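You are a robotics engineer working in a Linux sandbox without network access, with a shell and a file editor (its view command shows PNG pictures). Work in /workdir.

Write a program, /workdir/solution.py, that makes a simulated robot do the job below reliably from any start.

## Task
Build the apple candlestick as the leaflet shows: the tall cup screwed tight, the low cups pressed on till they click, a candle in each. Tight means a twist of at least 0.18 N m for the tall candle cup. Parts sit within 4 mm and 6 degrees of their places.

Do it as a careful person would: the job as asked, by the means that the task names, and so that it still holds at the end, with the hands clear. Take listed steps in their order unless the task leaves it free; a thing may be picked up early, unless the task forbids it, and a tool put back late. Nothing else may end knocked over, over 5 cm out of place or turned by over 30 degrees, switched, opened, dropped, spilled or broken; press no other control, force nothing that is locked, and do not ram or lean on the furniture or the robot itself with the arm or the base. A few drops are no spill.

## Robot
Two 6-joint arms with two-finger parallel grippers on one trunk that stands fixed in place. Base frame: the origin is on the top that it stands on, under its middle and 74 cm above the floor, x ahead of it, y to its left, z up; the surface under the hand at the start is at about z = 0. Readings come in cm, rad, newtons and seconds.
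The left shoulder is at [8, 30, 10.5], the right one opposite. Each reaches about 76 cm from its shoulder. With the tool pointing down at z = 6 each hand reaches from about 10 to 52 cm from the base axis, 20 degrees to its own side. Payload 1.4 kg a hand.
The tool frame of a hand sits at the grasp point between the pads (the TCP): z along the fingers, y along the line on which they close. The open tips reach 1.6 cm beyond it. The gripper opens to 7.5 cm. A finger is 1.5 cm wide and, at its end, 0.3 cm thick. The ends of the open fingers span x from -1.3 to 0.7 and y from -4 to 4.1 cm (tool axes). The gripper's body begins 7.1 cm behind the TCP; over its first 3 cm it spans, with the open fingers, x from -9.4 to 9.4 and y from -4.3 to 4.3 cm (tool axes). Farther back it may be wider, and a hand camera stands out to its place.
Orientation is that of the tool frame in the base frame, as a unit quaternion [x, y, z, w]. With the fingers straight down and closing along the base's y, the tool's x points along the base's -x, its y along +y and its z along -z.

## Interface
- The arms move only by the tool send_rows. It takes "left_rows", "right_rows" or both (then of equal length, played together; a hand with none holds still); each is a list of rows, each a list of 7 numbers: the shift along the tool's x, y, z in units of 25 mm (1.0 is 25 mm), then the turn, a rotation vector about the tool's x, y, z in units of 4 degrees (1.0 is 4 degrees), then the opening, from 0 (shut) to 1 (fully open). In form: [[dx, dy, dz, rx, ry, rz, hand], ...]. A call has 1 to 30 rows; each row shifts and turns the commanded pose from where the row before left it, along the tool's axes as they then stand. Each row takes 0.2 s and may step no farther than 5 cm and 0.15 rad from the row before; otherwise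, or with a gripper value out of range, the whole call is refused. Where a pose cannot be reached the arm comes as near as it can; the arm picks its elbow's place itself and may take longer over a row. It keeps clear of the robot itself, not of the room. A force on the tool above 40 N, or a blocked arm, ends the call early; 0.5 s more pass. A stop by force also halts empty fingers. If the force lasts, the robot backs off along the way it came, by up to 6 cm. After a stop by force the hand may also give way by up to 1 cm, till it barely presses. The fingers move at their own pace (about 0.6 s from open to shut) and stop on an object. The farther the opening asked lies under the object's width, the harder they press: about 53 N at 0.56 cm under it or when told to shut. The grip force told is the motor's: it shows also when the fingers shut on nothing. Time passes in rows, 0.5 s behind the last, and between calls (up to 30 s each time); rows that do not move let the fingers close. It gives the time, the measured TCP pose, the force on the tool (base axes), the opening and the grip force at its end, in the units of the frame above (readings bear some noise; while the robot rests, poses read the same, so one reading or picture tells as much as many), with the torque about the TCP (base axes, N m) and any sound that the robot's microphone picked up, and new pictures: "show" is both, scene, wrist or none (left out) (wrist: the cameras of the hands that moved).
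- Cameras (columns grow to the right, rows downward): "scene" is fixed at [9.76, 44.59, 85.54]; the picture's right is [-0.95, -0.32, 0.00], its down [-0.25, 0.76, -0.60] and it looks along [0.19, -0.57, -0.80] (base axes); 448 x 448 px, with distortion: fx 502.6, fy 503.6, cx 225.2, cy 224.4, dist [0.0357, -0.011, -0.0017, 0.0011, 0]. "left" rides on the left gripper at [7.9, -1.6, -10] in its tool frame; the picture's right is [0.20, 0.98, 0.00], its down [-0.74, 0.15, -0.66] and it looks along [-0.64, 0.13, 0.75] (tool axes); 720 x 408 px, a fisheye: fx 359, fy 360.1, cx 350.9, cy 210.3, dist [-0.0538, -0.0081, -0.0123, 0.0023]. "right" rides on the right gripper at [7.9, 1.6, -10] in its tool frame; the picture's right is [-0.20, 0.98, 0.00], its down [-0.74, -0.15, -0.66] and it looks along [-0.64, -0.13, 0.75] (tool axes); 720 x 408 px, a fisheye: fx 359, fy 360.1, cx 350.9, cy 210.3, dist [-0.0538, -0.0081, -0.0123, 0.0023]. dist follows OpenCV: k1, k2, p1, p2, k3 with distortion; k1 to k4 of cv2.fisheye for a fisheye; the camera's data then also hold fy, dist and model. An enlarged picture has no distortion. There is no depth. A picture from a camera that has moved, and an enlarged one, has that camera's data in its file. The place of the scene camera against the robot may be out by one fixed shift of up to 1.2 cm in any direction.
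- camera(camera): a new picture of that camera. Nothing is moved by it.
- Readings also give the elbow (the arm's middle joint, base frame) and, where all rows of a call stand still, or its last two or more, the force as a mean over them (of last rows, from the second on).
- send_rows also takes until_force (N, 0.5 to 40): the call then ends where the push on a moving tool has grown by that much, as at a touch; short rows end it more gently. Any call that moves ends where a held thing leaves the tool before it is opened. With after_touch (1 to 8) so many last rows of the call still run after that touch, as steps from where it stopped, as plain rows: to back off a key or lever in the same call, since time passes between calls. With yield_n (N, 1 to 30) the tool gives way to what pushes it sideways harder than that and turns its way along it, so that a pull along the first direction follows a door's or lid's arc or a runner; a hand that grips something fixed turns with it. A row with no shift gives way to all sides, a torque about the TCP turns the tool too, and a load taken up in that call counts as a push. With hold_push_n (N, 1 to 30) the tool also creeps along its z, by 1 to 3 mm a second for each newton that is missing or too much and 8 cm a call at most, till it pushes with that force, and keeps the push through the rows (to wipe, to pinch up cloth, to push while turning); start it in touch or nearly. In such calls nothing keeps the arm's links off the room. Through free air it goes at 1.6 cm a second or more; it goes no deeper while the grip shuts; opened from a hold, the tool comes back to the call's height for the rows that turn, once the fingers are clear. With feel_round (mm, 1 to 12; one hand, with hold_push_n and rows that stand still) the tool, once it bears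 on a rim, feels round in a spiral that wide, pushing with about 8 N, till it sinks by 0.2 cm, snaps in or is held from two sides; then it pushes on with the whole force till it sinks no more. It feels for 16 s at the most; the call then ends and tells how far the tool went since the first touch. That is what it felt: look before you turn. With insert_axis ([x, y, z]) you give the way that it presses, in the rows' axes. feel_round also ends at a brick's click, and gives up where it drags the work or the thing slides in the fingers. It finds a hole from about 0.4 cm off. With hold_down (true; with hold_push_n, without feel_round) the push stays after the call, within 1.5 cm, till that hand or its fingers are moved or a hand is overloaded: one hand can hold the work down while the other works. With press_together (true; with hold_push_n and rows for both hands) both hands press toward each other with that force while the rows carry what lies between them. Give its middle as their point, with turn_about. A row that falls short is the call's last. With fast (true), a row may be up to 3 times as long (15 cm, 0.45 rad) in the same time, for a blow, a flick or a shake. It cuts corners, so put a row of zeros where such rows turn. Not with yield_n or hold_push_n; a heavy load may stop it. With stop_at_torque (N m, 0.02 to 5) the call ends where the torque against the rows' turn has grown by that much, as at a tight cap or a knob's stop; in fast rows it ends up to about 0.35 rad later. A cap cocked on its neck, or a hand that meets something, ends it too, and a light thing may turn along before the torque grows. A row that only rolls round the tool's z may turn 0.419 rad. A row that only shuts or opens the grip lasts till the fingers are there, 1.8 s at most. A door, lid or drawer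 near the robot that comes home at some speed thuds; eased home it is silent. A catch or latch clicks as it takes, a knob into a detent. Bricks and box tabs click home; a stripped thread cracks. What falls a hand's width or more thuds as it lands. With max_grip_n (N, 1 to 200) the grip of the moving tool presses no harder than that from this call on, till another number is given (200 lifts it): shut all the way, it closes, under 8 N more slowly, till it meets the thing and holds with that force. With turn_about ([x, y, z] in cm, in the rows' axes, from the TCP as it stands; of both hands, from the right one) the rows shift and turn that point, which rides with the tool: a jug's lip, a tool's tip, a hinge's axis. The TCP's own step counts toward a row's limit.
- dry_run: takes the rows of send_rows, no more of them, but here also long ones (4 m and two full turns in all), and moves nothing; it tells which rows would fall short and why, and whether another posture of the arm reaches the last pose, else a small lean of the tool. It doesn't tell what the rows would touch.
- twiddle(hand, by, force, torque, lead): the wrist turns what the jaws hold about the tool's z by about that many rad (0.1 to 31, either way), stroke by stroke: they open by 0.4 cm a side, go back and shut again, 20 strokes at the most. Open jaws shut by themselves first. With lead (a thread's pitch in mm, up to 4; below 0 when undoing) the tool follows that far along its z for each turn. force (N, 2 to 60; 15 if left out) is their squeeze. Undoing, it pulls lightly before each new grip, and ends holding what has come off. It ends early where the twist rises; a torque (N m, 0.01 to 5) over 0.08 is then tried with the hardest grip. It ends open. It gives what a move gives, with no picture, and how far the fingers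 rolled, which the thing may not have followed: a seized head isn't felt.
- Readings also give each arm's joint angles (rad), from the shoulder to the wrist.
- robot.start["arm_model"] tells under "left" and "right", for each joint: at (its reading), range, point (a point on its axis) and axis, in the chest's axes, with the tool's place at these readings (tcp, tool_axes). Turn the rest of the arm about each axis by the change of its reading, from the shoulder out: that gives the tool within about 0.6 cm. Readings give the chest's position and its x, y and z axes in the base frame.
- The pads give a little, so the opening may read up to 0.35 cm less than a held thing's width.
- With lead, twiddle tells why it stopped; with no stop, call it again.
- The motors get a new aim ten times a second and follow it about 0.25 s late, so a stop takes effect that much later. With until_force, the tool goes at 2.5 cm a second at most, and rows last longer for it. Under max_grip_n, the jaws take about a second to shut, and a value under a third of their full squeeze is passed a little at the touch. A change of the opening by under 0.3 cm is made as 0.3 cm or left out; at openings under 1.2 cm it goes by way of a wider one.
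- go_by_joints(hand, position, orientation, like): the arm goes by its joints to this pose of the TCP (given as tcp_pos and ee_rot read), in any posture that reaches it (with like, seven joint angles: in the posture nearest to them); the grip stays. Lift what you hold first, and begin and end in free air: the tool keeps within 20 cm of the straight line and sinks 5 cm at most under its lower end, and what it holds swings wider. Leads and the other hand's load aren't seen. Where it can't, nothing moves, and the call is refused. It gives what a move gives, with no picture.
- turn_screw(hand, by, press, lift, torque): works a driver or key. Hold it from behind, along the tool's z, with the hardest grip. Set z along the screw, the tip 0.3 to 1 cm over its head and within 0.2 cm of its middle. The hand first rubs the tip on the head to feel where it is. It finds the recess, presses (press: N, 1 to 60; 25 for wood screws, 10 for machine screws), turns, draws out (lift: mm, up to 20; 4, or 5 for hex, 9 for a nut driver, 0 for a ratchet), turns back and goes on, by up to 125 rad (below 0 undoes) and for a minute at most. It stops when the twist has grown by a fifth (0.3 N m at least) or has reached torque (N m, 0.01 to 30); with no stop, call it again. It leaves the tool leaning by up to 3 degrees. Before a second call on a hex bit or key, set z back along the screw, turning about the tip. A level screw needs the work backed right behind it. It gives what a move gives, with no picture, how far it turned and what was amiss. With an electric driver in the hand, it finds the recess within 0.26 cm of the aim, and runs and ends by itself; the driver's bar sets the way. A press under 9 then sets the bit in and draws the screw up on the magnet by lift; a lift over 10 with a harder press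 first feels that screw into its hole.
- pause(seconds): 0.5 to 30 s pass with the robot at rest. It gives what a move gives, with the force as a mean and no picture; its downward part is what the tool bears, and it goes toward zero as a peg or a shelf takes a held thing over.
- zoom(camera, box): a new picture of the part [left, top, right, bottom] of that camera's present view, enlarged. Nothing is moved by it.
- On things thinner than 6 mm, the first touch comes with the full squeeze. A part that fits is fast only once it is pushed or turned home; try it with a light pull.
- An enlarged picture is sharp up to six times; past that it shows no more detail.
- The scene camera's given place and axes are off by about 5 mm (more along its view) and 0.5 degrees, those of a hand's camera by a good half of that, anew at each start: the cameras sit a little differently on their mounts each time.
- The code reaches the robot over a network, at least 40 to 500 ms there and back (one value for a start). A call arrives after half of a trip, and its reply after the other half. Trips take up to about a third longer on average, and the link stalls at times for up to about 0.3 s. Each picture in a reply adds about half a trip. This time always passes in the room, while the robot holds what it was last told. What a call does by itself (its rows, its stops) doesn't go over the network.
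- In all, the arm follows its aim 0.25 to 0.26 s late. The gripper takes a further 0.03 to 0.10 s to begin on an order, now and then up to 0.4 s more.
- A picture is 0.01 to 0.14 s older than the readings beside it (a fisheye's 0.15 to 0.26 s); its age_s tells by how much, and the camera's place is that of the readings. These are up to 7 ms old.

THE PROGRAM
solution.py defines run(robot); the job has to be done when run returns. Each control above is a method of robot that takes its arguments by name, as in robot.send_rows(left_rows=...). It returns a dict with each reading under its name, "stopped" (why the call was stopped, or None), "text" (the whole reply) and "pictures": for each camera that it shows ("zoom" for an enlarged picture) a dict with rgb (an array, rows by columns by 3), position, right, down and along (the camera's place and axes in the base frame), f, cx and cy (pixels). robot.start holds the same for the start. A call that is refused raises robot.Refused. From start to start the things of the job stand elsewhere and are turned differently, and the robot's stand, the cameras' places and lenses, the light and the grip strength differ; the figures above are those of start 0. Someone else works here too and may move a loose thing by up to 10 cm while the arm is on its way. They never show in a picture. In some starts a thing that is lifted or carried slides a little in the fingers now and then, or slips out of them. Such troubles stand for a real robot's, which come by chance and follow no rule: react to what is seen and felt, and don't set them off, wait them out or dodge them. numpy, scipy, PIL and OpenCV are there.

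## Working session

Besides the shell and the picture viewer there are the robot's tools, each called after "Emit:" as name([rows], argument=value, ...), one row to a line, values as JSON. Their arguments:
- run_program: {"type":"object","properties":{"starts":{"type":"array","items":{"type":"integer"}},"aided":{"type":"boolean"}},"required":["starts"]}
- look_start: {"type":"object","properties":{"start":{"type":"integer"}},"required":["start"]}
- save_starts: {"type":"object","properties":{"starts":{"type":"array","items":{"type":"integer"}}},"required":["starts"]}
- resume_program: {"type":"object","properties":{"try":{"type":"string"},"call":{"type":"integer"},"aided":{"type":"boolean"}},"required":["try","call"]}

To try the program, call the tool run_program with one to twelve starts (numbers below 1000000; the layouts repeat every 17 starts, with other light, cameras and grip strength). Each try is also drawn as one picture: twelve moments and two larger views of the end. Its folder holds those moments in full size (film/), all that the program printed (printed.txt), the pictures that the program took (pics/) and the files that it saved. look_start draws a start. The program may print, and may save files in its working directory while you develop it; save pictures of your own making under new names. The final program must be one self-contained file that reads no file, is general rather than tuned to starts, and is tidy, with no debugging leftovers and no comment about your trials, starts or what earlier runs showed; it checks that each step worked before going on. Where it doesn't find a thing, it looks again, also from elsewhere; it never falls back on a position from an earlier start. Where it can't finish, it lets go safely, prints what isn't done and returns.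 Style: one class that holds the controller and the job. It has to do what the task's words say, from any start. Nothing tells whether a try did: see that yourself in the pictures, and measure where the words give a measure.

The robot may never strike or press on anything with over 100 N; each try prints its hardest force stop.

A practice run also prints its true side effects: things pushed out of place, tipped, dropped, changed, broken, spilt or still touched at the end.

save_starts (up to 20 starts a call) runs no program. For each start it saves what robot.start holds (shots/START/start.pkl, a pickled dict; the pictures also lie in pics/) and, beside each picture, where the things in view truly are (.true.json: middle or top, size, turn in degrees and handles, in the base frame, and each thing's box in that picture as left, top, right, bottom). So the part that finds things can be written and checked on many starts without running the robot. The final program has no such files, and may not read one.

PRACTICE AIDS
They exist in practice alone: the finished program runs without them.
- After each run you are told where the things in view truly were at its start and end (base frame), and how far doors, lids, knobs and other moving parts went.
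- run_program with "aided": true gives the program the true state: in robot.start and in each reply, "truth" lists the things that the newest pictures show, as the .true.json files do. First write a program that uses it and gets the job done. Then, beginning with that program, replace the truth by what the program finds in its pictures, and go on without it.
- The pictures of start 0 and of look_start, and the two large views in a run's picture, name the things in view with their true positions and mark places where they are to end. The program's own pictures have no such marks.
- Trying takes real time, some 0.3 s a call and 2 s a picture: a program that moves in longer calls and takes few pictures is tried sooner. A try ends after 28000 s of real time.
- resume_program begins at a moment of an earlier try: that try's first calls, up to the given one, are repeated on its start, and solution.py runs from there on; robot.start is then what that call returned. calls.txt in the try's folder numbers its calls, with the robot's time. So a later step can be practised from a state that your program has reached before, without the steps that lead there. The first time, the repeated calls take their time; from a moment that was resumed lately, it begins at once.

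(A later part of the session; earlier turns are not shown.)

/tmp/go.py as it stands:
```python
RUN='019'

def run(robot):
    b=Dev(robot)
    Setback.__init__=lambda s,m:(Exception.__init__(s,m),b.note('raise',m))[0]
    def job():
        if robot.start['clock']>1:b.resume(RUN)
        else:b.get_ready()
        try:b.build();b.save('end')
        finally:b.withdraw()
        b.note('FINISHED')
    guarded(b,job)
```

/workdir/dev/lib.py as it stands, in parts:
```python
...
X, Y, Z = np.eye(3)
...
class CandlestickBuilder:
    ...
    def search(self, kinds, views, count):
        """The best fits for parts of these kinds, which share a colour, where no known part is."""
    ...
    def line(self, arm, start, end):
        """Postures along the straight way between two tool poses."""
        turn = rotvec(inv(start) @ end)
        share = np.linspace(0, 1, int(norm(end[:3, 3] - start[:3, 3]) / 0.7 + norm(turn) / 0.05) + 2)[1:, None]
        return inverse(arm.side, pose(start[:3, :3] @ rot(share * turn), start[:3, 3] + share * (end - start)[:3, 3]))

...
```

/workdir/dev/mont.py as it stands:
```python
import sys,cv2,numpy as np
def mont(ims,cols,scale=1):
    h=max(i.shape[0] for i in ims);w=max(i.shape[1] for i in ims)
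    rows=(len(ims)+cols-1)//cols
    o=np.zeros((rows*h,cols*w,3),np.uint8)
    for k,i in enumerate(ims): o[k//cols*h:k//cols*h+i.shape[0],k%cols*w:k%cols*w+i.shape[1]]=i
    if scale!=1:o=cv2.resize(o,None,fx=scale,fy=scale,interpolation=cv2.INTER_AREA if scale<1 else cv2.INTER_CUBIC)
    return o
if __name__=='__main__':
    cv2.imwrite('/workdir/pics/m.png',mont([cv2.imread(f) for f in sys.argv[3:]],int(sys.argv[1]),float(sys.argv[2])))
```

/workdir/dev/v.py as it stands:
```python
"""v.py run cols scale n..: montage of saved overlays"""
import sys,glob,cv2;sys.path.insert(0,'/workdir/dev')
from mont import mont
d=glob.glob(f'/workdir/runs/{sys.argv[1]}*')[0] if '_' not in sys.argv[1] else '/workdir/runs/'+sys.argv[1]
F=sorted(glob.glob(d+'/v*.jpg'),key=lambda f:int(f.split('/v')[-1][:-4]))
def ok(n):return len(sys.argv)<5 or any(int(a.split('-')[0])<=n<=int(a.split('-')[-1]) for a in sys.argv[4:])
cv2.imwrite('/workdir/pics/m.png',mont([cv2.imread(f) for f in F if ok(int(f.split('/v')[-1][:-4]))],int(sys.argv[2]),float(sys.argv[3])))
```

```bash
cd /workdir; cat src/50_calibration.py src/55_finding.py src/30_search.py; cat dev/harness.py dev/go.py dev/l.sh
```

```text
    # ------------------------------------------------------------ calibration

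    def features(self, view):
        """Rays and descriptors of the view's landmarks, leaving out the robot's arms."""
        grey = cv2.cvtColor(view.rgb, cv2.COLOR_RGB2GRAY)
        sift = cv2.SIFT_create(1800, contrastThreshold=0.015, enable_precise_upscale=True)
        found, words = sift.detectAndCompute(grey, cv2.erode(view.valid, np.ones((15, 15))))
        if not found:
            return np.zeros((0, 2)), np.zeros((0, 128), np.float32)
        rays = (np.array([point.pt for point in found]) - view.centre) / view.f
        far = apply(view.pose, 200 * np.c_[rays, np.ones(len(rays))])
        keep = ~hidden(view.pose[:3, 3], far, view.robot, grow=0.5)
        return rays[keep], np.sqrt(words / words.sum(1, keepdims=True))[keep]

    def landmark_tracks(self, views):
        """Sightings (view, landmark, ray) of the landmarks that several views share."""
        features = [self.features(view) for view in views]
        parent = {}

        def root(key):
            while parent.setdefault(key, key) != key:
                key = parent[key]
            return key

        for i, j in combinations(range(len(views)), 2):
            (rays_i, words_i), (rays_j, words_j) = features[i], features[j]
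            if min(len(rays_i), len(rays_j)) < 20:
                continue
            likeness = words_i @ words_j.T
            a, b = np.arange(len(rays_i)), likeness.argmax(1)
            best, mutual = likeness[a, b], likeness.argmax(0)[b] == a
            likeness[a, b] = 0
            good = mutual & (1 - best < 0.55 * (1 - likeness.max(1)))
            out_i = unit(np.c_[rays_i[a], np.ones(len(a))]) @ views[i].pose[:3, :3].T
            out_j = unit(np.c_[rays_j[b], np.ones(len(a))]) @ views[j].pose[:3, :3].T
            across = unit(np.cross(views[i].pose[:3, 3] - views[j].pose[:3, 3], out_i))
            good &= abs((across * out_j).sum(1)) < 0.25
            a, b = a[good], b[good]
            if len(a) < 14:
                continue
            _, agree = cv2.findEssentialMat(rays_i[a], rays_j[b], np.eye(3), cv2.USAC_FAST, 0.999, 0.003)
            if agree is not None and agree.sum() >= 12:
                for k in np.flatnonzero(agree):
                    parent[root((i, a[k]))] = root((j, b[k]))
        groups = {}
        for key in list(parent):
            groups.setdefault(root(key), []).append(key)
        tracks = [group for group in groups.values() if 3 <= len(group) == len({i for i, _ in group})]
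        return [(i, n, features[i][0][k]) for n, track in enumerate(tracks) for i, k in track]

    def camera_model(self, views, unknowns):
        """The views' camera poses and their derivatives by the scaled errors and joint plays."""
        count = len(ERROR_MEAN)
        poses, slopes = [], np.zeros((len(views), 6, len(unknowns)))
        for i, view in enumerate(views):
            own = np.r_[np.arange(count) + count * (view.arm.side < 0), 2 * count + 6 * i + np.arange(6)]
            trial = unknowns[own] + 1e-3 * np.eye(len(own) + 1, len(own), -1)
            errors = ERROR_MEAN + trial[:, :count] * ERROR_SPREAD
            q = view.motors + joint_error(view.arm.side, view.motors, errors) + trial[:, count:] * JOINT_PLAY
            camera = forward(view.arm.side, q) @ camera_mount(view.arm.mount, errors)
            change = np.c_[rotvec(inv(camera[0]) @ camera[1:]), camera[1:, :3, 3] - camera[0, :3, 3]]
            slopes[i][:, own] = change.T / 1e-3
            poses.append(camera[0])
        return np.array(poses), slopes.reshape(-1, len(unknowns))

    def calibrate(self, views):
        """Bundle adjustment of both arms' errors. Tells whether the views were enough for it."""
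        sightings = self.landmark_tracks(views)
        if len(sightings) < 300:
            return False
        seen_in, mark, rays = (np.array(column) for column in zip(*sightings))
        first = np.unique(mark, return_index=True)[1]
        marks = np.c_[rays[first], np.full(len(first), 0.02)]
        homes = np.array([view.pose for view in views])[seen_in[first]]
        home, count = homes[mark], len(ERROR_MEAN)
        unknowns = np.zeros(2 * count + 6 * len(views))

        def summed(index, values, size):
            out = np.zeros((size,) + values.shape[1:])
            np.add.at(out, index, values)
            return out

        for step in range(32):
            scale = max(0.0015, 0.1 * 0.78 ** step)
            poses, chain = self.camera_model(views, unknowns)
            back = poses[seen_in, :3, :3].transpose(0, 2, 1)
            basis = back @ np.stack([home[:, :3, 0], home[:, :3, 1], home[:, :3, 3] - poses[seen_in, :3, 3]], 2)
            point = (basis @ marks[mark, :, None] + back @ home[:, :3, 2:3])[..., 0]
            point[:, 2] = np.maximum(point[:, 2], 0.05)
            miss = point[:, :2] / point[:, 2:] - rays
            weight = (1 + (miss ** 2).sum(1) / scale ** 2) ** (-0.5 if step < 20 else -1) / scale
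            lens = projection_slope(point) * weight[:, None, None]
            by_mark = lens @ basis
            by_view = lens @ np.concatenate([skew(point), -back * marks[mark, 2, None, None]], 2)
            pull = (miss * weight[:, None])[:, :, None]
            mark_pull = summed(mark, (by_mark * pull).sum(1), len(marks))
            view_pull = summed(seen_in, (by_view * pull).sum(1), len(views))
            mark_give = inv(summed(mark, by_mark.transpose(0, 2, 1) @ by_mark, len(marks)) + np.diag([10, 10, 1e4]))
            view_hold = block_diag(*summed(seen_in, by_view.transpose(0, 2, 1) @ by_view, len(views)))
            link = np.zeros((len(views), len(marks), 6, 3))
            link[seen_in, mark] = by_view.transpose(0, 2, 1) @ by_mark
            eased, link = (m.transpose(0, 2, 1, 3).reshape(6 * len(views), -1) for m in (link @ mark_give, link))
            hold = chain.T @ (view_hold - eased @ link.T) @ chain + np.eye(len(unknowns))
            change = -np.linalg.solve(hold, chain.T @ (view_pull.ravel() - eased @ mark_pull.ravel()) + unknowns)
            unknowns += change
            marks -= (mark_give @ (mark_pull + (link.T @ (chain @ change)).reshape(-1, 3))[:, :, None])[..., 0]
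            marks[:, 2] = np.clip(marks[:, 2], -0.0005, 0.15)

        fits = norm(miss, axis=1) < 0.004
        for arm, found in zip(self.arms, unknowns[:2 * count].reshape(2, count)):
            arm.errors = ERROR_MEAN + found * ERROR_SPREAD
            self.update_arm(arm)
        for view, camera in zip(views, poses):
            view.pose, view.robot = camera, self.robot_bodies(view.postures)
        near = (np.bincount(mark, fits) >= 3) & (marks[:, 2] > 0.01)
        local = np.c_[marks[near, :2], np.ones(near.sum())] / marks[near, 2:]
        self.landmarks = apply(homes[near], local[:, None])[:, 0]
        doubt = np.sqrt(np.diag(inv(hold)))[:2 * count].reshape(2, count) * ERROR_SPREAD
        self.note("calib", len(marks), fits.mean(), np.bincount(seen_in, fits).astype(int), "doubt", doubt[:, :6] / DEG, doubt[:, 11:], "play", unknowns[2 * count:].reshape(-1, 6).std(0), *[(a.errors[:11] / DEG, a.errors[11:]) for a in self.arms])
        return fits.mean() > 0.6 and doubt[:, :6].max() < 0.6 * DEG


    # ------------------------------------------------------------ finding the parts

    def solids_of(self, ignore=(), only=None):
        """The known parts as solids."""
        return [solid for part in (self.parts if only is None else only)
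                if part and part.pose is not None and not any(part is each for each in ignore)
                for solid in moved(part.shape.solids, part.pose)]

    def borne_by(self, base):
        return [part for part in self.parts if part.base is base]

    def best_views(self, part, views, count):
        """Those views that show the part large, unhidden and from different sides."""
        points = apply(part.pose, part.shape.skin[::len(part.shape.skin) // 8])
        screens, middle = self.solids_of([part]), middle_of(part)
        offsets = np.array([view.pose[:3, 3] - middle for view in views])
        worth = np.array([view.f * ((sample(view.valid, project(view, points[None])[0])[0] > 0)
                                    & ~hidden(view.pose[:3, 3], points + 0.5 * Z, view.robot + screens)).mean() ** 2
                          for view in views]) / norm(offsets, axis=1)
        chosen = []
        while len(chosen) < count and worth.max() > 0:
            chosen.append(worth.argmax())
            worth *= np.minimum(0.3 + angle_between(offsets, offsets[chosen[-1]]), 1)
            worth[chosen] = 0
        return [views[k] for k in chosen]

    def best_fit(self, starts, views, ignore=()):
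        """Fits a resting part from each of many poses, narrowing down to the best that neither floats nor sinks."""
        screens = self.solids_of(ignore)
        for steps, keep, shown in (([0.25, 0.16], 6, views[:3]), ([0.16, 0.1, 0.06, 0.04], 1, views)):
            for part in starts:
                level = 0.01 if part.kind in ("board", "foot") else 0.4
                fit(shown, [part], [[1, 1, 1, level, level, 0.4]], steps, screens, slack=0.1)
                if level > 0.01:
                    gap = distance(apply(part.pose, part.shape.skin), screens + self.furniture).min()
                    part.score *= ramp(abs(gap), 1.4, 0.35)
            starts = sorted(starts, key=lambda part: (0.25 - part.score) * part.counts.sum())[:keep]
        return starts[0]

    def search(self, kinds, views, count):
        """The best fits for parts of these kinds, which share a colour, where no known part is."""
        free = distance(np.dstack([GRID, np.full(GRID.shape[:2], 2.0)]), self.furniture, far=2.0) > 1.5
        for part in self.parts:
            if part.pose is not None and part.shape.colour == SHAPES[kinds[0]].colour:
                free &= norm(GRID - middle_of(part)[:2], axis=-1) > 2.8
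        votes = colour_votes(views, self.solids_of([part for part in self.parts if part.kind != "candle"]))
        found = []
        for frame in likely_poses(kinds[0], votes, free, count + 2):
            guess = make_part(kinds[0], frame)
            shown = self.best_views(guess, views, 7)
            if len(shown) > 1:
                found.append(self.best_fit(variants(guess, kinds), shown))
        self.note("search", [(p.kind, middle_of(p), p.score) for p in found])
        return sorted(found, key=lambda part: -part.score)

    def find_missing(self, views):
        """Gives a pose to each part that has none and shows in the views."""
        for family in SEARCH_ORDER:
            missing = [part for part in self.parts if part.kind in family and part.pose is None]
            kinds = [kind for kind in family if any(part.kind == kind for part in missing)]
            for found in self.search(kinds, views, len(missing)) if missing else []:
                taken = any(part.pose is not None and part.kind in family
                            and norm(middle_of(part) - middle_of(found)) < 2.4 for part in self.parts)
                vacant = [part for part in missing if part.kind == found.kind and part.pose is None]
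                if vacant and not taken and found.score > 0.3:
                    if found.kind == "foot":
                        self.place_foot(found.pose)
                    else:
                        vacant[0].pose = found.pose
            if self.board.pose is None:
                break

    def place_foot(self, frame):
        """Notes where the foot stands. The first time that gives the table's level; later its load goes along."""
        if self.foot.last_pose is None:
            self.foot.pose = frame
            self.level = frame[2, 3] - BOARD_TOP * round(frame[2, 3] / BOARD_TOP)
            self.furniture[:1] = moved(STAND[:1], pose(at=self.level * Z))
            self.board.pose[2, 3] = self.level
        else:
            self.foot.pose = self.foot.last_pose
            turn = wrap(heading(frame[:3, 0]) - heading(self.foot.pose[:3, 0]), np.pi / 2)
            post_shows = len(self.borne_by(self.foot)) < 3
            self.relocate(self.foot, pose(spin(Z, turn * post_shows) @ self.foot.pose[:3, :3], frame[:3, 3]))

    def leaflet_solid(self):
        """The room that the leaflet takes up, from the landmarks on its face."""
        marks = self.landmarks
        marks = marks[(marks[:, 2] > 3.5) & (marks[:, 2] < 28) & (marks[:, 0] > 35) & (marks[:, 0] < 80)]
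        face = np.zeros(len(marks), bool)
        for a, b, c in marks[self.random.integers(len(marks), size=(200, 3))] if len(marks) else []:
            normal = unit(np.cross(b - a, c - a))
            if 0.2 < abs(normal[2]) < 0.8:
                face = max(face, abs((marks - a) @ normal) < 0.4, key=np.sum)
        if face.sum() < 30:
            return []
        centre = marks[face].mean(0)
        normal = np.linalg.svd(marks[face] - centre, full_matrices=False)[2][2]
        across = unit(np.cross(Z, normal))
        rising = np.cross(normal, across) / np.cross(normal, across)[2]
        low, high = np.percentile((marks[face] - centre) @ across, [0.5, 99.5])
        corners = np.array([centre + side * across + (height - centre[2]) * rising
                            for side in (min(high - 41.5, low - 1), max(low + 41.5, high + 1)) for height in (-1, 27)])
        return [convex(np.vstack([corners, corners * [1, 1, 0]]))]

# ---------------------------------------------------------------- where to search for parts

CELL = 0.25
GRID = np.stack(np.meshgrid(np.arange(-2, 66, CELL), np.arange(-58, 58, CELL), indexing="ij"), -1)
ALL_TURNS = np.array([spin(Z, 2 * np.pi * k / count) @ spin(Y, tilt * DEG)
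                      for tilt, count in [(0, 1), (30, 6), (58, 10), (80, 12), (105, 12), (130, 9), (155, 5), (180, 1)]
                      for k in range(count)])


def colour_votes(views, screens):
    """A function that tells, over the table at some height, what share of the views see a colour there."""
    layers = []
    for view in views:
        rows, columns = view.valid.shape
        pixels = np.stack(np.meshgrid(np.arange(4, columns, 8), np.arange(4, rows, 8)), -1)
        rays = np.c_[(pixels.reshape(-1, 2) - view.centre) / view.f, np.ones(pixels.size // 2)]
        clear = ~hidden(view.pose[:3, 3], apply(view.pose, 80 * rays), view.robot + screens).reshape(pixels.shape[:2])
        layers.append(np.dstack([view.rgb, cv2.resize(clear.astype(np.uint8), (columns, rows)) & view.valid]))

    @lru_cache(2)
    def colours_at(height):
        plane = np.array([[0, CELL, GRID[0, 0, 0]], [CELL, 0, GRID[0, 0, 1]], [0, 0, height], Z])
        return [cv2.warpPerspective(layer, np.array([[view.f, 0, view.centre[0]], [0, view.f, view.centre[1]], Z])
                                    @ inv(view.pose)[:3] @ plane, GRID.shape[1::-1],
                                    flags=cv2.WARP_INVERSE_MAP | cv2.INTER_LINEAR) for view, layer in zip(views, layers)]

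    @lru_cache(None)
    def votes(colour, height):
        seen = colours_at(height)
        total = sum(likeness(layer[..., :3], colour) * layer[..., 3] for layer in seen)
        return np.pad(total / (sum(layer[..., 3] for layer in seen) + 0.7), 160).astype(np.float32)

    def at_offset(colour, offset):
        row, column = np.round(offset[:2] / CELL).astype(int) + 160
        return votes(colour, round(offset[2] / 0.4) * 0.4)[row:row + GRID.shape[0], column:column + GRID.shape[1]]

    return at_offset


def signs_of(kind):
    """The ways a part may rest.

    Each has a turn, a count of headings, a likelihood, colours that show at points of the part,
    and points at which its colour doesn't show.
    """
    shape, upright = SHAPES[kind], np.eye(3)
    if kind == "board":
        inside, outside = ([[x, y, BOARD_TOP] for x, y in product((-32 - gap, -10, 10, 32 + gap), (-13 - gap, 0, 13 + gap))
                            if y or abs(x) > 10] for gap in (-1.5, 2))
        return [(upright, 180, 1, [("brown", inside)], outside)]
    if kind == "foot":
        return [(upright, 1, 1, [("iron", ring(6.2, 0.9, 12)), ("iron", ring(3.5, 1.8, 6))], ring(8, 0, 12))]
    if kind == "candle":
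        wax = [("wax", [z * Z]) for z in (4, 6.4, 8.8)]
        beside = np.vstack([ring(2.3, z, 2) for z in (4, 6.4, 8.8)] + [12.5 * Z])
        return [(upright, 1, 1, wax, beside), (spin(Y, np.pi / 2), 36, 0.4, wax, beside)]
    if "bar" in kind:
        body = np.linspace(*shape.pegs * [0.8, 0, 0.5], 4)
        pegs = [("green", body)] + [("yellow", [peg + 0.6 * Z]) for peg in shape.pegs]
        return [(upright, 180, 1, pegs, []), (spin(X, np.pi / 2), 180, 0.6, pegs, []),
                (spin(X, np.pi), 120, 0.1, pegs[:1], np.vstack([body + 3.3 * Y, body - 3.3 * Y]))]
    core = ring(0.6 * shape.radius - 0.3, shape.middle[2], 6) if "bead" in kind else ring(0.7, shape.middle[2], 4)
    return [(upright, 1, 1, [(shape.colour, core)], [])]


def likely_poses(kind, votes, free, count):
    """The poses, on the free cells, at which the colours speak most for a part of that kind."""
    levels = (-BOARD_TOP,) if kind == "board" else (0, BOARD_TOP)
    shape, tried = SHAPES[kind], []
    best, which = np.zeros(GRID.shape[:2]), np.zeros(GRID.shape[:2], int)
    for (rest, headings, likelihood, present, absent), level in product(signs_of(kind), levels):
        for turn in spin(Z, np.arange(headings) * 2 * np.pi / headings) @ rest:
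            low = (shape.corners @ turn[2]).min() + (0.85 if kind == "tall cup" else 0)
            frame = pose(turn, [*-(turn @ shape.middle)[:2], level - low])
            score = likelihood
            for colour, points in present:
                score = score * sum(votes(colour, point) for point in apply(frame, points)) / len(points)
            if len(absent):
                score = score * (1 - sum(votes(shape.colour, point) for point in apply(frame, absent)) / len(absent)) ** 2
            which[score > best] = len(tried)
            best = np.maximum(best, score)
            tried.append(frame)
    found, best = [], best * free
    least = max(0.02, 0.15 * best.max())
    while len(found) < count and best.max() > least:
        cell = np.unravel_index(best.argmax(), best.shape)
        found.append(shifted(tried[which[cell]], [*GRID[cell], 0]))
        best[norm(GRID - GRID[cell], axis=-1) < 2.8] = 0
    return found


def variants(guess, kinds):
    """Parts of these kinds at the guess's place, turned in all the ways that its colours can't tell apart."""
    turn = guess.pose[:3, :3]
    turns = {"board": [turn], "foot": spin(Z, np.arange(0, 90, 15) * DEG),
             "bar": turn @ spin(X, np.arange(0, 360, 45) * DEG),
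             "candle": turn @ spin(Y, [0] if turn[2, 2] > 0.5 else [0, np.pi])}.get(guess.kind.split()[-1], ALL_TURNS)
    return [make_part(kind, pose(turn, middle_of(guess) - turn @ SHAPES[kind].middle)) for kind in kinds for turn in turns]


import pickle,time,traceback,os,sys
np.set_printoptions(precision=2,suppress=True,linewidth=200)
def _f(x):
    if isinstance(x,(float,np.floating)):return f'{x:.2f}'
    if isinstance(x,(tuple,list)):return '('+' '.join(_f(y) for y in x)+')'
    return str(x)
class Proxy:
    def __init__(s,robot,owner,n=0): s.r=robot;s.o=owner;s.n=n;s.Refused=robot.Refused;s.start=robot.start;s.clock=0;s.truth=robot.start.get('truth')
    def __getattr__(s,name):
        f=getattr(s.r,name)
        def g(**k):
            s.n+=1
            try:r=f(**k)
            except s.Refused as e:s.o.note('  REFUSED',name,e);raise
            s.clock=r.get('clock',s.clock);s.truth=r.get('truth',s.truth)
            for t in r['text'].split('\n'):
                if not t.startswith(('left_','right_','chest','clock','taken')) and 'joints allow' not in t and 'times; it has' not in t: s.o.note('  TEXT',t)
            return r
        return g
class Dev(CandlestickBuilder):
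    out=None;nview=0
    def __init__(s,robot):
        s.t0=time.time();s.out=open('log.txt','w',buffering=1);s.vf=open('views.pkl','wb')
        if not {'left','right'}<=set(robot.start.get('pictures',{})): robot.start['pictures']=pickle.load(open('/workdir/shots/0/start.pkl','rb'))['pictures']
        super().__init__(Proxy(robot,s))
    def note(s,*a):
        if s.out is None: print(*map(_f,a))
        else: print(f'[{s.robot.n} {s.robot.clock:.0f}s {time.time()-s.t0:.0f}r]',*map(_f,a),file=s.out)
    def make_view(s,*a):
        v=super().make_view(*a)
        if s.out is not None:
            v.n=s.robot.n
            d={k:x for k,x in vars(v).items() if k not in('arm','robot','maps','rgb','valid')};d['hand']=v.arm.name
            d['jpg']=cv2.imencode('.jpg',v.rgb[:,:,::-1],[cv2.IMWRITE_JPEG_QUALITY,96,cv2.IMWRITE_JPEG_SAMPLING_FACTOR,cv2.IMWRITE_JPEG_SAMPLING_FACTOR_444])[1];d['vpng']=cv2.imencode('.png',v.valid)[1]
            d['parts']=[(p.kind,p.pose.copy()) for p in s.parts if p.pose is not None]
            pickle.dump(d,s.vf);s.vf.flush()
        return v
    def draw(s,views,parts,screens=()):
        if s.out is None:return
        for v in views:
            im=v.rgb[:,:,::-1].copy()
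            for p in parts:
                oth=[x for q in parts if q is not p for x in moved(q.shape.solids,q.pose)]
                P,_,rim,_=visible_outline(v,p,oth+list(screens))
                for x in project(v,P)[0]:cv2.circle(im,tuple(int(t) for t in x*8),12,(255,0,255) if p is parts[0] else (255,255,0),-1,cv2.LINE_AA,3)
            cv2.imwrite(f'v{v.n}.jpg',upright(v,im))
    def save(s,tag=''):
        s.clock=s.robot.clock;d={k:x for k,x in vars(s).items() if k not in('robot','out','vf','t0')}
        L=[vars(a).pop('lookouts') for a in s.arms];pickle.dump(d,open(f's{s.robot.n}.pkl','wb'))
        for a,l in zip(s.arms,L):a.lookouts=l
        s.note('SAVED',tag)
    def load(s,run,n):
        vars(s).update(pickle.load(open(f'/workdir/runs/{run}/s{n}.pkl','rb')));s.robot.n=n
        for p in s.parts:p.shape=SHAPES[p.kind]
        for a in s.arms:s.list_lookouts(a)
        if s.out:s.read(s.robot.start)
    def resume(s,run):
        import glob;best=[]
        for f in glob.glob(f'/workdir/runs/{run}_start*/s[0-9]*.pkl'):
            d=pickle.load(open(f,'rb'))
            best.append((sum(norm(forward(a.side,a.motors)[:3,3]-s.robot.start[a.name+'_tcp_pos']) for a in d['arms'])+abs(d.get('clock',s.robot.start['clock'])-s.robot.start['clock'])*1e-3,f))
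        e,f=min(best);s.load(f.split('/')[-2],int(f.split('/')[-1][1:-4]));s.note('resumed',f,e)
    def true(s,*names):
        s.note('TRUE',*[(t['name'],t['centre'],t['yaw'],t['tilt']) for t in s.robot.truth or [] if any(n in t['name'] for n in names)])
def upright(v,a,size=720):
    up=v.pose[:3,:3].T@Z;ang=np.degrees(np.arctan2(up[0],-up[1]))
    M=cv2.getRotationMatrix2D((a.shape[1]/2,a.shape[0]/2),ang,size/max(a.shape[:2]));M[:,2]+=[size/2-a.shape[1]/2,size/2-a.shape[0]/2]
    a=cv2.warpAffine(a,M,(size,size));cv2.putText(a,f'{v.n}{v.arm.name[0]}',(10,50),0,1.6,(255,0,255),4);return a
def offline(start=0):
    b=Dev.__new__(Dev);r=Record(start=pickle.load(open(f'/workdir/shots/{start}/start.pkl','rb')),Refused=KeyError)
    CandlestickBuilder.__init__(b,r);return b
def load_views(b,d,sel=None):
    o={};f=open(d+'/views.pkl','rb')
    while True:
        try:x=pickle.load(f)
        except (EOFError,pickle.UnpicklingError):return o
        if sel is not None and x['n'] not in sel:continue
        v=Record(**x);v.arm=b.arms[x['hand']=='right'];v.rgb=cv2.imdecode(v.jpg,1)[:,:,::-1].copy();v.valid=cv2.imdecode(v.vpng,0);v.maps={};v.robot=b.robot_bodies(v.postures);o[v.n]=v
def guarded(b,f):
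    try:f()
    except Exception:
        b.note(traceback.format_exc());print(traceback.format_exc()[-600:])
    b.out.close();b.vf.close()

def run(robot):
    b=Dev(robot)
    Setback.__init__=lambda s,m:(Exception.__init__(s,m),b.note('raise',m))[0]
    def job():
        if robot.start['clock']>1:b.resume(RUN)
        else:b.get_ready()
        try:b.build();b.save('end')
        finally:b.withdraw()
        b.note('FINISHED')
    guarded(b,job)
#!/bin/bash
# l.sh run pattern [antipattern]
grep -E "${2:-.}" /workdir/runs/$1/log.txt | grep -vE "${3:-^ZZ}" | sed -E 's/^\[([0-9]+) [^]]*\]/\1/; s/ +/ /g; s/\[ /[/g; s/([^0-9])0\.([0-9])/\1.\2/g' | cut -c1-${W:-220}
```

```bash
cd /workdir; dev/l.sh 022_start17 "." | tail -60 | cut -c1-170; echo; dev/l.sh 022_start24 "." | head -40 | cut -c1-600
```

```text
517 turn 1506 .21 .17 [-.35 .35 -.36] [-1.6 .3 5.1]
518 turn 1509 .23 .19 [-.3 .33 -.37] [-3.4 1.7 5.2]
519 turn 1512 .20 .16 [-.21 .3 -.37] [-1.3 .8 4.5]
520 turn 1515 .22 .18 [-.19 .28 -.37] [-1.1 .6 3.7]
521 turn 1518 .25 .22 [-.22 .34 -.4 ] [-1. .5 4.2]
522 turn 1521 .21 .17 [-.24 .36 -.36] [-.5 -.1 3.4]
523 turn 1524 .13 .09 [-.29 .43 -.38] [-.2 -.1 4.4]
524 turn 1527 .12 .08 [-.3 .47 -.39] [1.4 -1.4 3.6]
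525 turn 1530 .02 -.02 [-.33 .54 -.42] [-1.6 .4 3.4]
526 turn 1545 .25 .21 [-.39 .79 -.45] [-.5 -.6 5.5]
527 turn 1548 .18 .14 [-.23 .8 -.45] [-2.6 2.6 4.5]
528 turn 1551 .09 .05 [.02 .97 -.43] [-3.7 4.2 4.5]
529 turn 1554 .00 -.04 [.26 1.02 -.44] [-3.1 7.9 4.6]
530 turn 1557 .01 -.03 [.46 1.06 -.43] [-.9 6.4 4.1]
531 turn 1572 .26 .22 [.86 1.36 -.47] [1.4 -2.4 4.1]
532 turn 1575 .17 .13 [.76 .86 -.45] [3.2 -.8 4.5]
535 REFUSED send_rows row 1 steps farther than a row can; nothing moved
540 Traceback (most recent call last):
 File "solution.py", line 1903, in guarded
 try:f()
 ~^^
 File "solution.py", line 1916, in job
 try:b.build();b.save('end')
 ~~~~~~~^^
 File "solution.py", line 1810, in build
 self.add(todo[0])
 ~~~~~~~~^^^^^^^^^
 File "solution.py", line 1797, in add
 self.deliver(self.move)
 ~~~~~~~~~~~~^^^^^^^^^^^
 File "solution.py", line 1764, in deliver
 (self.join if place.base else self.set_down)(arm, place, hold)
 ~~~~~~~~~~~~~~~~~~~~~~~~~~~~~~~~~~~~~~~~~~~~^^^^^^^^^^^^^^^^^^
 File "solution.py", line 1616, in join
 part.felt_home = bring_home(joint)
 ~~~~~~~~~~^^^^^^^
 File "solution.py", line 1594, in screw_home
 swing(angle, 0, 0)
 ~~~~~^^^^^^^^^^^^^
 File "solution.py", line 1587, in swing
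 self.push(arm, tools, joint.part.pose[:3, 3], -force * Z, rest=3)
 ~~~~~~~~~^^^^^^^^^^^^^^^^^^^^^^^^^^^^^^^^^^^^^^^^^^^^^^^^^^^^^^^^
 File "solution.py", line 809, in push
 self.lead(arm, self.motors_for(arm, q), force / 100 @ jacobian(arm.side, q[-1], point)[:3] / STIFFNESS, rest)
 ~~~~~~~~~^^^^^^^^^^^^^^^^^^^^^^^^^^^^^^^^^^^^^^^^^^^^^^^^^^^^^^^^^^^^^^^^^^^^^^^^^^^^^^^^^^^^^^^^^^^^^^^^^^^^
 File "solution.py", line 802, in lead
 self.play(arm, commands, rest)
 ~~~~~~~~~^^^^^^^^^^^^^^^^^^^^^
 File "solution.py", line 769, in play
 reply = self.read(self.robot.send_rows(**{arm.name + "_rows": chunk.tolist()}, **options))
 ~~~~~~~~~~~~~~~~~~~~^^^^^^^^^^^^^^^^^^^^^^^^^^^^^^^^^^^^^^^^^^^^^^^^^^^
 File "solution.py", line 1836, in g
 try:r=f(**k)
 ~^^^^^
 return self._answer()
 ~~~~~~~~~~~~^^
Refused: row 1 steps farther than a row can; nothing moved

58 calib 854 .91 [150 194 194 235 295 267 154 117 187 168 382 198 109 100 121 289 388 163 169 217 197 271 299 96] doubt [[.11 .15 .26 .24 .07 .29]
 [.11 .15 .26 .23 .07 .29]] [[.07 .04 .07]
 [.07 .04 .07]] play [1.91 1.1 1.27 2.2 1.09 .95] ([.82 .52 -1.06 -2.82 -1.82 1.3 .11 .23 -.01 .12 .14] [-.08 -.13 -.32]) ([1.92 .04 -1.02 -6.94 .8 -2.16 .17 .07 -.01 .14 .04] [.29 .24 -.59])
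58 search ((board [32.7 7.64 -.54] .80) (board [33.23 -13.52 -.63] .40) (board [32.26 24.02 -.62] .51))
58 search ((foot [35. 7.79 8.39] .60) (foot [35.01 7.78 8.37] .62) (foot [33.66 7.2 8.21] .23))
58 search ()
58 search ()
58 search ()
58 search ()
58 search ()
73 search ()
73 search ()
73 search ()
73 search ()
73 search ()
127 search ()
127 search ()
127 search ()
127 search ()
127 search ()
142 search ()
142 search ()
142 search ()
142 search ()
142 search ()
155 search ()
155 search ()
155 search ()
155 search ()
155 search ()
168 search ()
168 search ()
168 search ()
168 search ()
168 search ()
179 search ()
179 search ()
179 search ()
179 search ()
179 search ()
```

```bash
cd /workdir; cat > dev/tw.py <<'E'
import sys,re,numpy as np,cv2
rows=[]
for r in sys.argv[1:]:
    d=[]
    for l in open(f'/workdir/runs/{r}/log.txt'):
        m=re.search(r'\] turn (.*)',l)
        if m:d.append([float(x) for x in re.findall(r'-?\d+\.?\d*',m.group(1))])
    d=np.array(d);im=np.full((200,1500,3),255,np.uint8)
    X=lambda a:int((a-1100)*2.2);Y=lambda t:int(160-t*350)
    for t in (0,.1,.2,.3,.4):cv2.line(im,(0,Y(t)),(1500,Y(t)),(200,200,200))
    for a in range(1100,1800,50):cv2.line(im,(X(a),0),(X(a),200),(220,220,220));cv2.putText(im,str(a),(X(a),195),0,.4,(0,0,0))
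    for a,b in zip(d,d[1:]):
        cv2.line(im,(X(a[0]),Y(a[1])),(X(b[0]),Y(b[1])),(0,0,255));cv2.circle(im,(X(b[0]),Y(b[1])),2,(0,0,255),-1)
        cv2.line(im,(X(a[0]),Y(np.hypot(*a[3:5])*.3)),(X(b[0]),Y(np.hypot(*b[3:5])*.3)),(255,0,0))
        cv2.line(im,(X(a[0]),Y(a[8]*.03)),(X(b[0]),Y(b[8]*.03)),(0,160,0))
    cv2.putText(im,r,(5,15),0,.5,(0,0,0));rows.append(im)
cv2.imwrite('/workdir/pics/m.png',np.vstack(rows))
E
python3 dev/tw.py 022_start{17,19,20,23,26,27}
```

```text
(no output)
```

```bash
cd /workdir; dev/l.sh 022_start22 "." "settle|search" | head -70 | cut -c1-230
```

```text
58 calib 881 .91 [153 175 93 254 345 275 210 161 249 214 330 196 146 125 138 284 379 150 174 226 178 252 327 108] doubt [[.1 .14 .25 .23 .07 .29]
 [.1 .14 .23 .22 .07 .29]] [[.06 .04 .06]
 [.06 .03 .06]] play [1.2 .85 .73 1.24 1.1 .94] ([2.73 .24 -1.03 .6 -1.4 2.38 .09 .15 -.35 .19 .18] [.03 .08 .01]) ([2.15 -.71 -.53 -6.66 -1.41 4.21 .14 -.05 -.14 .16 .09] [.49 .11 -.07])
73 next
73 SAVED red bead
77 inspect red bead [.52 .58] [.19 .06 -.03] tilt 1.13
77 plan red bead left cost 2.42 from [18.14 18.89 3.69] lean 30.00 to [33.49 14.29 3.38]
81 track (red bead .48 [.48] [138] [-.09 -.16 .12] [-.62 .2 -.21])
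83 track (red bead .52 [.52] [159] [-.07 -.05 .02] [.33 1.07 -0. ])
85 gripped 5.22 5.40
88 track (red bead .51 [.51] [123] [-.02 .04 -.14] [-.79 -2.74 .17])
97 track (red bead .38 [.54 .25 .12] [120 91 30] [.03 .05 -.04] [1.28 -.98 1.35]) (foot .76 [.9 .76 .74] [27 170 175] [.12 -.13 .01] [.21 .51 1.42])
97 seen [.23 .07 1.23] [-1.4 .33 -.12]
101 track (red bead .46 [.55 .12] [119 29] [-0. -.01 .01] [-.05 -.1 0. ]) (foot .77 [.91 .75] [28 185] [.08 .1 .01] [.04 -.01 -.03])
101 seen [.02 .21 .51] [.03 .13 .15]
104 track (red bead .50 [.59 .11] [119 29] [.01 .01 -.02] [.18 -.16 -.06]) (foot .75 [.93 .72] [28 177] [.01 -0. -.01] [.02 -0. -.03])
104 seen [.03 .09 .37] [-.18 .04 .15]
105 touch [-.05 .01 -.45] [.1 -1.2 0. ]
106 bear 2 0 [.29 .15 -1.05] [.16 -1.32 -.33] [.8 -1.1 -.4]
107 bear 2 0 [.28 .03 -1.46] [.06 -1.24 .04] [.4 -.5 .2]
108 bear 2 0 [.22 .01 -1.9 ] [-.02 -1.17 .04] [.8 -.1 -.6]
109 slid [0. .04 8.49] [-.2 -1.6 .4]
110 slid [0. .09 5.54] [-.1 .4 .3]
111 slid [-.02 .07 2.49] [-.3 -.6 -.3]
112 slid [-.06 .06 -.11] [-1. -1.1 2.2]
113 bear 0 .00 [-.06 .25 -13.5 ] [.17 -.29 -.25] [1.1 -.9 -.4]
125 track (red bead .27 [.26 .28] [124 98] [-.31 .02 .05] [.44 .16 -2.97]) (foot .60 [.56 .63] [89 113] [-.32 .14 -.05] [.04 -.02 -.5 ])
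125 confirm red bead .27 .60 [-.05 .09 .1 ] [-.33 -.34 -2.46]
125 track (red bead .27 [.26 .29] [124 97] [-.33 .03 -1.09] [.63 -.03 -1.42]) (foot .59 [.55 .62] [87 110] [-.32 .14 0. ] [.02 -.02 -.54])
125 confirm red bead .27 .59 [-.05 .09 .11] [-.58 -.26 -.87]
125 track (red bead .08 [.08 .07] [99 61] [-0. -.12 .26] [1.95 3.05 .1 ]) (foot .32 [.26 .36] [102 127] [-.42 .08 .04] [-.12 -.46 -1. ])
125 confirm red bead .08 .32 [-.29 -.01 2.63] [-.3 -4.06 1.11]
125 track (red bead .08 [.08 .08] [80 65] [-.18 .06 -.7 ] [1.16 -.39 .52]) (foot .29 [.23 .34] [102 127] [-.41 .07 .08] [-.11 -.5 -1.19])
125 confirm red bead .08 .29 [-.19 -.14 2.82] [-1.07 -.66 1.73]
125 track (red bead .07 [.11 .04] [36 47] [.1 .07 -.23] [.37 -.18 .06]) (foot .25 [.23 .26] [125 138] [-.4 .01 .09] [.1 -.46 2.49])
125 confirm red bead .07 .25 [-.44 -.27 4.49] [-.18 -.37 -2.42]
125 track (red bead .08 [.1 .07] [25 38] [.17 .27 .29] [-.55 .05 -.04]) (foot .32 [.3 .33] [147 160] [-.43 .01 .06] [-.18 -.52 -.31])
125 confirm red bead .08 .32 [-.44 -.47 6.23] [.58 -.36 .26]
125 track (red bead .06 [.05 .06] [18 25] [-.07 .07 -.27] [.4 .35 -.08]) (foot .33 [.31 .36] [153 165] [-.4 .04 .07] [-.16 -.49 -.63])
125 confirm red bead .06 .33 [-.28 -.19 6.86] [-.13 -1. .56]
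125 track (red bead .01 [0. .01] [0 23] [-.01 .08 -.06] [-0. -.01 -.02]) (foot .37 [.34 .4 ] [159 175] [-.43 .03 .09] [-0. -.59 -.72])
125 confirm red bead .01 .37 [-.38 -.25 8.26] [.26 -.52 .7 ]
125 track (red bead .07 [0. .07] [0 8] [.01 -.05 .01] [.09 -.01 -.04]) (foot .36 [.33 .39] [159 175] [-.42 .05 .07] [-.06 -.49 -.65])
125 confirm red bead .07 .36 [-.46 -.11 9.54] [.08 -.51 .61]
125 track (red bead .00 [0. 0.] [0 0] [0. 0. 0.] [0. 0. 0.]) (foot .37 [.34 .39] [159 175] [-.42 .04 .07] [-.08 -.52 -.75])
125 confirm red bead .00 .37 [-.44 -.17 10.73] [.17 -.5 .75]
125 track (red bead .00 [0. 0.] [0 0] [0. 0. 0.] [0. 0. 0.]) (foot .37 [.34 .39] [159 175] [-.42 .04 .07] [-.08 -.52 -.75])
125 confirm red bead .00 .37 [-.45 -.17 11.93] [.17 -.5 .75]
125 track (red bead .00 [0. 0.] [0 0] [0. 0. 0.] [0. 0. 0.]) (foot .37 [.34 .39] [159 175] [-.42 .04 .07] [-.08 -.52 -.75])
125 confirm red bead .00 .37 [-.46 -.17 13.13] [.17 -.5 .75]
134 track (red bead .24 [.26 .21] [125 118] [-.15 -.03 .12] [-.16 -3.05 1.64]) (foot .64 [.63 .66] [222 144] [-.17 .12 .04] [.03 -.63 .7 ])
134 confirm red bead .24 .64 [-.14 .11 .08] [-.84 2.28 .95]
134 track (red bead .24 [.26 .22] [128 118] [-.17 -.02 -1.02] [-.04 -3.24 2.05]) (foot .64 [.62 .66] [222 144] [-.17 .12 .09] [.02 -.64 .7 ])
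134 confirm red bead .24 .64 [-.15 .1 .09] [-1.03 2.38 1.37]
134 track (red bead .07 [.08 .06] [110 108] [-.11 -.21 -.21] [-.26 .57 -.24]) (foot .51 [.51 .51] [235 160] [-.2 .16 .08] [.04 -.72 .63])
134 confirm red bead .07 .51 [-.18 .33 2.12] [.81 -1.03 -.88]
134 track (red bead .07 [.08 .06] [107 93] [.07 .02 -.62] [1.76 .4 -.37]) (foot .47 [.48 .45] [238 158] [-.22 .14 .1 ] [.06 -.74 .62])
134 confirm red bead .07 .47 [-.25 -.06 2.88] [-1.06 -1.75 -.97]
134 track (red bead .05 [.04 .06] [96 97] [.31 .13 -.17] [-.74 .36 -.24]) (foot .40 [.42 .36] [242 159] [-.24 .11 .08] [.02 -.71 .75])
134 confirm red bead .05 .40 [-.49 -.22 4.56] [1.13 -.65 -1.01]
134 track (red bead .03 [.04 .03] [95 95] [.17 -.03 -.25] [-1.06 .06 -.18]) (foot .40 [.42 .37] [239 160] [-.23 .13 .08] [.03 -.72 .91])
134 confirm red bead .03 .40 [-.45 .02 5.68] [1.3 -.24 -1.1 ]
134 track (red bead .02 [.01 .04] [100 70] [-.19 -.02 -.04] [-.96 .82 -.12]) (foot .43 [.45 .39] [235 159] [-.2 .13 .07] [.07 -.78 .76])
134 confirm red bead .02 .43 [-.07 .17 7.09] [1.6 -1.01 -.9 ]
134 track (red bead .02 [.02 .03] [108 54] [-.08 .04 .32] [-.44 -.04 -.23]) (foot .46 [.47 .45] [192 177] [-.23 .11 .08] [0. -.79 .62])
134 confirm red bead .02 .46 [-.2 -0. 8.64] [.71 -.49 -.86]
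134 track (red bead .03 [.03 .03] [83 49] [.03 -.2 .14] [-.5 .56 .12]) (foot .48 [.5 .47] [205 192] [-.24 .13 .09] [0. -.77 .6 ])
134 confirm red bead .03 .48 [-.42 .2 9.66] [1.01 -.99 -.49]
134 track (red bead .04 [.05 .02] [71 46] [-.15 .08 -.65] [.48 .27 .04]) (foot .49 [.5 .47] [210 194] [-.22 .11 .12] [.01 -.76 .6 ])
134 confirm red bead .04 .49 [-.13 -.04 10.02] [-0. -1.14 -.57]
```

```bash
cd /workdir; dev/l.sh 022_start22 "." "settle|confirm|track" | sed -n 28,60p | cut -c1-200; cp pics/m.png pics/tw.png; python3 dev/v.py 022_start22 4 0.5 77 88 121-134
```

```text
113 bear 0 .00 [-.06 .25 -13.5 ] [.17 -.29 -.25] [1.1 -.9 -.4]
134 raise the red bead isn't where it was
134 SETBACK the red bead isn't where it was
145 search ((red bead [33.38 14.13 5.63] .61) (red bead [36.18 12.82 2.68] .07) (red bead [31.47 11.13 3.51] .06))
149 inspect red bead [.59 .6 ] [.15 .11 .09] tilt 83.78
149 plan red bead right cost 7.38 from [33.53 14.24 5.73] lean 60.00 to [33.66 14.28 3.4 ]
159 gripped 5.25 5.40
162 raise no clear way for the right arm
162 SETBACK no clear way for the right arm
164 raise no clear way for the right arm
164 SETBACK no clear way for the right arm
166 raise no clear way for the right arm
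166 SETBACK no clear way for the right arm
168 raise no clear way for the right arm
168 SETBACK no clear way for the right arm
170 raise no clear way for the right arm
170 SETBACK no clear way for the right arm
172 raise no clear way for the right arm
172 SETBACK no clear way for the right arm
174 raise no clear way for the right arm
174 SETBACK no clear way for the right arm
176 raise no clear way for the right arm
176 SETBACK no clear way for the right arm
178 raise no clear way for the right arm
178 SETBACK no clear way for the right arm
180 raise no clear way for the right arm
180 SETBACK no clear way for the right arm
182 raise no clear way for the right arm
182 SETBACK no clear way for the right arm
184 raise no clear way for the right arm
184 SETBACK no clear way for the right arm
186 raise no clear way for the right arm
186 SETBACK no clear way for the right arm
```

```bash
cd /workdir; cat src/25_fitting.py
```

```text
# ---------------------------------------------------------------- fitting outlines to pictures

OFFSETS = np.arange(-11, 12)


def reduced(view, level):
    """The view's picture, halved in size so many times."""
    if level not in view.maps:
        view.maps[level] = cv2.pyrDown(reduced(view, level - 1)) if level else cv2.GaussianBlur(view.rgb, (3, 3), 0.6)
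    return view.maps[level]


def visible_outline(view, part, screens):
    """The part's outline in a view: points, outward directions, whether they are rims, and colours."""
    eye = view.pose[:3, 3]
    local_eye = (eye - part.pose[:3, 3]) @ part.pose[:3, :3]
    found = np.vstack([points for _, points in part.shape.outline])
    piece = np.repeat(np.arange(len(part.shape.outline)), [len(points) for _, points in part.shape.outline])
    sight = unit(local_eye - found[:, 0])
    facing = (np.einsum("nki,ni->nk", found[:, 2:], sight) > 0).sum(1)
    sharp = (found[:, 2] * found[:, 3]).sum(1) < 0.8
    keep = np.flatnonzero(((facing == 1) | (facing == 2) & sharp) & (abs((found[:, 1] * sight).sum(1)) < 0.96))
    pixels, depth = project(view, apply(part.pose, found[keep, 0]))
    keep = keep[(sample(view.valid, pixels[None])[0] > 0) & (depth > 2)]
    keep = keep[~hidden(local_eye, found[keep, 0] + 0.4 * sight[keep], part.shape.solids, -0.02)]
    keep = keep[~hidden(eye, apply(part.pose, found[keep, 0] + 0.8 * sight[keep]), screens)]
    keep = keep[~hidden(eye, apply(part.pose, found[keep, 0]), view.robot, 0.2)]
    outward = np.cross(found[keep, 1], sight[keep])
    outward *= np.where((outward * found[keep, 2:].sum(1)).sum(1) < 0, -1, 1)[:, None]
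    return apply(part.pose, found[keep, 0]), unit(outward) @ part.pose[:3, :3].T, facing[keep] == 1, piece[keep]


def edge_evidence(view, part, screens, step):
    """Looks across the part's outline in steps of about that length, for edges that run along it."""
    points, outward, rim, piece = visible_outline(view, part, screens)
    if len(points) < 8:
        return None
    pixels, depth = project(view, points)
    normal = unit((outward @ view.pose[:3, :3])[:, :2])
    stride = max(step * view.f / np.median(depth), 1.0)
    level = int(np.log2(stride) + 0.3)
    across = pixels[:, None] + stride * OFFSETS[:, None] * normal[:, None]
    along = 1.5 * stride * normal[:, None, ::-1] * [1, -1]
    strips = np.array([sample(reduced(view, level), (across + side * along) / 2 ** level) for side in (-1, 0, 1)])
    light = np.log(strips.astype(np.float32) + 25)
    slope = norm(np.gradient(light.mean(0), axis=1), axis=-1)
    clutter = norm(light[2] - light[0], axis=-1) / 3
    before, here, after = slope[:, 2:-4], slope[:, 3:-3], slope[:, 4:-2]
    strength = here ** 2 / (here ** 2 + 0.035 ** 2 + 6 * clutter[:, 3:-3] ** 2) * ((here >= before) & (here > after))
    strength *= ndimage.minimum_filter1d(sample(view.valid, across), 5, axis=1)[:, 3:-3]
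    favour = np.ones_like(strength)
    for k, (colour, _) in enumerate(part.shape.outline):
        if colour and (piece == k).any():
            like = likeness(strips[1, piece == k], colour)
            inner, outer = (like[:, 1:-5] + like[:, 2:-4]) / 2, (like[:, 4:-2] + like[:, 5:-1]) / 2
            favour[piece == k] = 0.3 + np.where(rim[piece == k, None], 0.7 * inner + 2 * np.maximum(inner - outer, 0),
                                                0.7 * np.maximum(inner, outer))
    peak = np.clip(0.5 * (after - before) / np.maximum(2 * here - before - after, 1e-6), -0.5, 0.5)
    lens = projection_slope((points - view.pose[:3, 3]) @ view.pose[:3, :3]) @ view.pose[:3, :3].T
    push = np.einsum("ni,nij->nj", normal, lens) * view.f / stride
    return Record(strength=strength * favour, offset=OFFSETS[3:-3] + peak, push=push,
                  slope=np.c_[push, np.cross(points - middle_of(part), push)])


def fit(views, parts, spreads, steps, screens=(), slack=0.2, nudge=0.0):
    """Moves the parts till their outlines lie on the edges in the views, searching from coarse to fine steps.

    A spread tells how far a part may be off its present pose: three shifts and three turns. Each view may
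    itself be shifted by its slack. The search begins off the present poses by the nudge, in spreads.
    Sets each part's scores (the share of its outline that each view confirms), its counts (of outline
    points in each view) and its score over all views.
    """
    size = 6 * len(parts)
    give = np.r_[np.ravel(spreads), np.repeat(np.broadcast_to(slack, len(views)), 3)]
    views = [Record(**vars(view)) for view in views]

    def move_all(change):
        for part, move in zip(parts, change[:size].reshape(-1, 6)):
            middle = middle_of(part)
            part.pose = pose(rot(move[3:]), middle + move[:3]) @ shifted(part.pose, -middle)
        for view, move in zip(views, change[size:].reshape(-1, 3)):
            view.pose = shifted(view.pose, move)

    total = np.r_[nudge * give[:size], np.zeros(3 * len(views))]
    move_all(total)
    for step in steps:
        found, slopes = {}, []
        for (i, part), (j, view) in product(enumerate(parts), enumerate(views)):
            others = [solid for each in parts if each is not part for solid in moved(each.shape.solids, each.pose)]
            if evidence := edge_evidence(view, part, others + list(screens), step):
                found[i, j] = evidence
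                slopes.append(np.zeros((len(evidence.push), len(give))))
                slopes[-1][:, 6 * i:6 * i + 6] = evidence.slope
                slopes[-1][:, size + 3 * j:size + 3 * j + 3] = -evidence.push
        for part in parts:
            part.scores, part.counts, part.score = np.zeros(len(views)), np.zeros(len(views)), 0.0
        if not found:
            break
        slope, change = np.vstack(slopes), np.zeros(len(give))
        strength, offset = (np.vstack([getattr(each, name) for each in found.values()]) for name in ("strength", "offset"))
        for width in (3.5, 2.8, 2.2, 1.7, 1.3, 1.1):
            match = strength * np.exp(-0.5 * ((offset - (slope @ change)[:, None]) / width) ** 2)
            match /= (match.sum(1, keepdims=True) + 0.4) * (2 * width) ** 2
            hold = (slope.T * match.sum(1)) @ slope + np.diag(give ** -2.0)
            change = np.linalg.solve(hold, slope.T @ (match * offset).sum(1) - total / give ** 2)
        total += change
        move_all(change)
        for ((i, j), evidence), slope in zip(found.items(), slopes):
            miss = evidence.offset - (slope @ change)[:, None]
            parts[i].scores[j] = (np.minimum(evidence.strength, 1) * np.exp(-(miss / 1.6) ** 4)).max(1).mean()
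            parts[i].counts[j] = len(miss)
            parts[i].score = parts[i].scores @ parts[i].counts / parts[i].counts.sum()
    return Record(views=views, surprise=((total / give) ** 2).sum())
```

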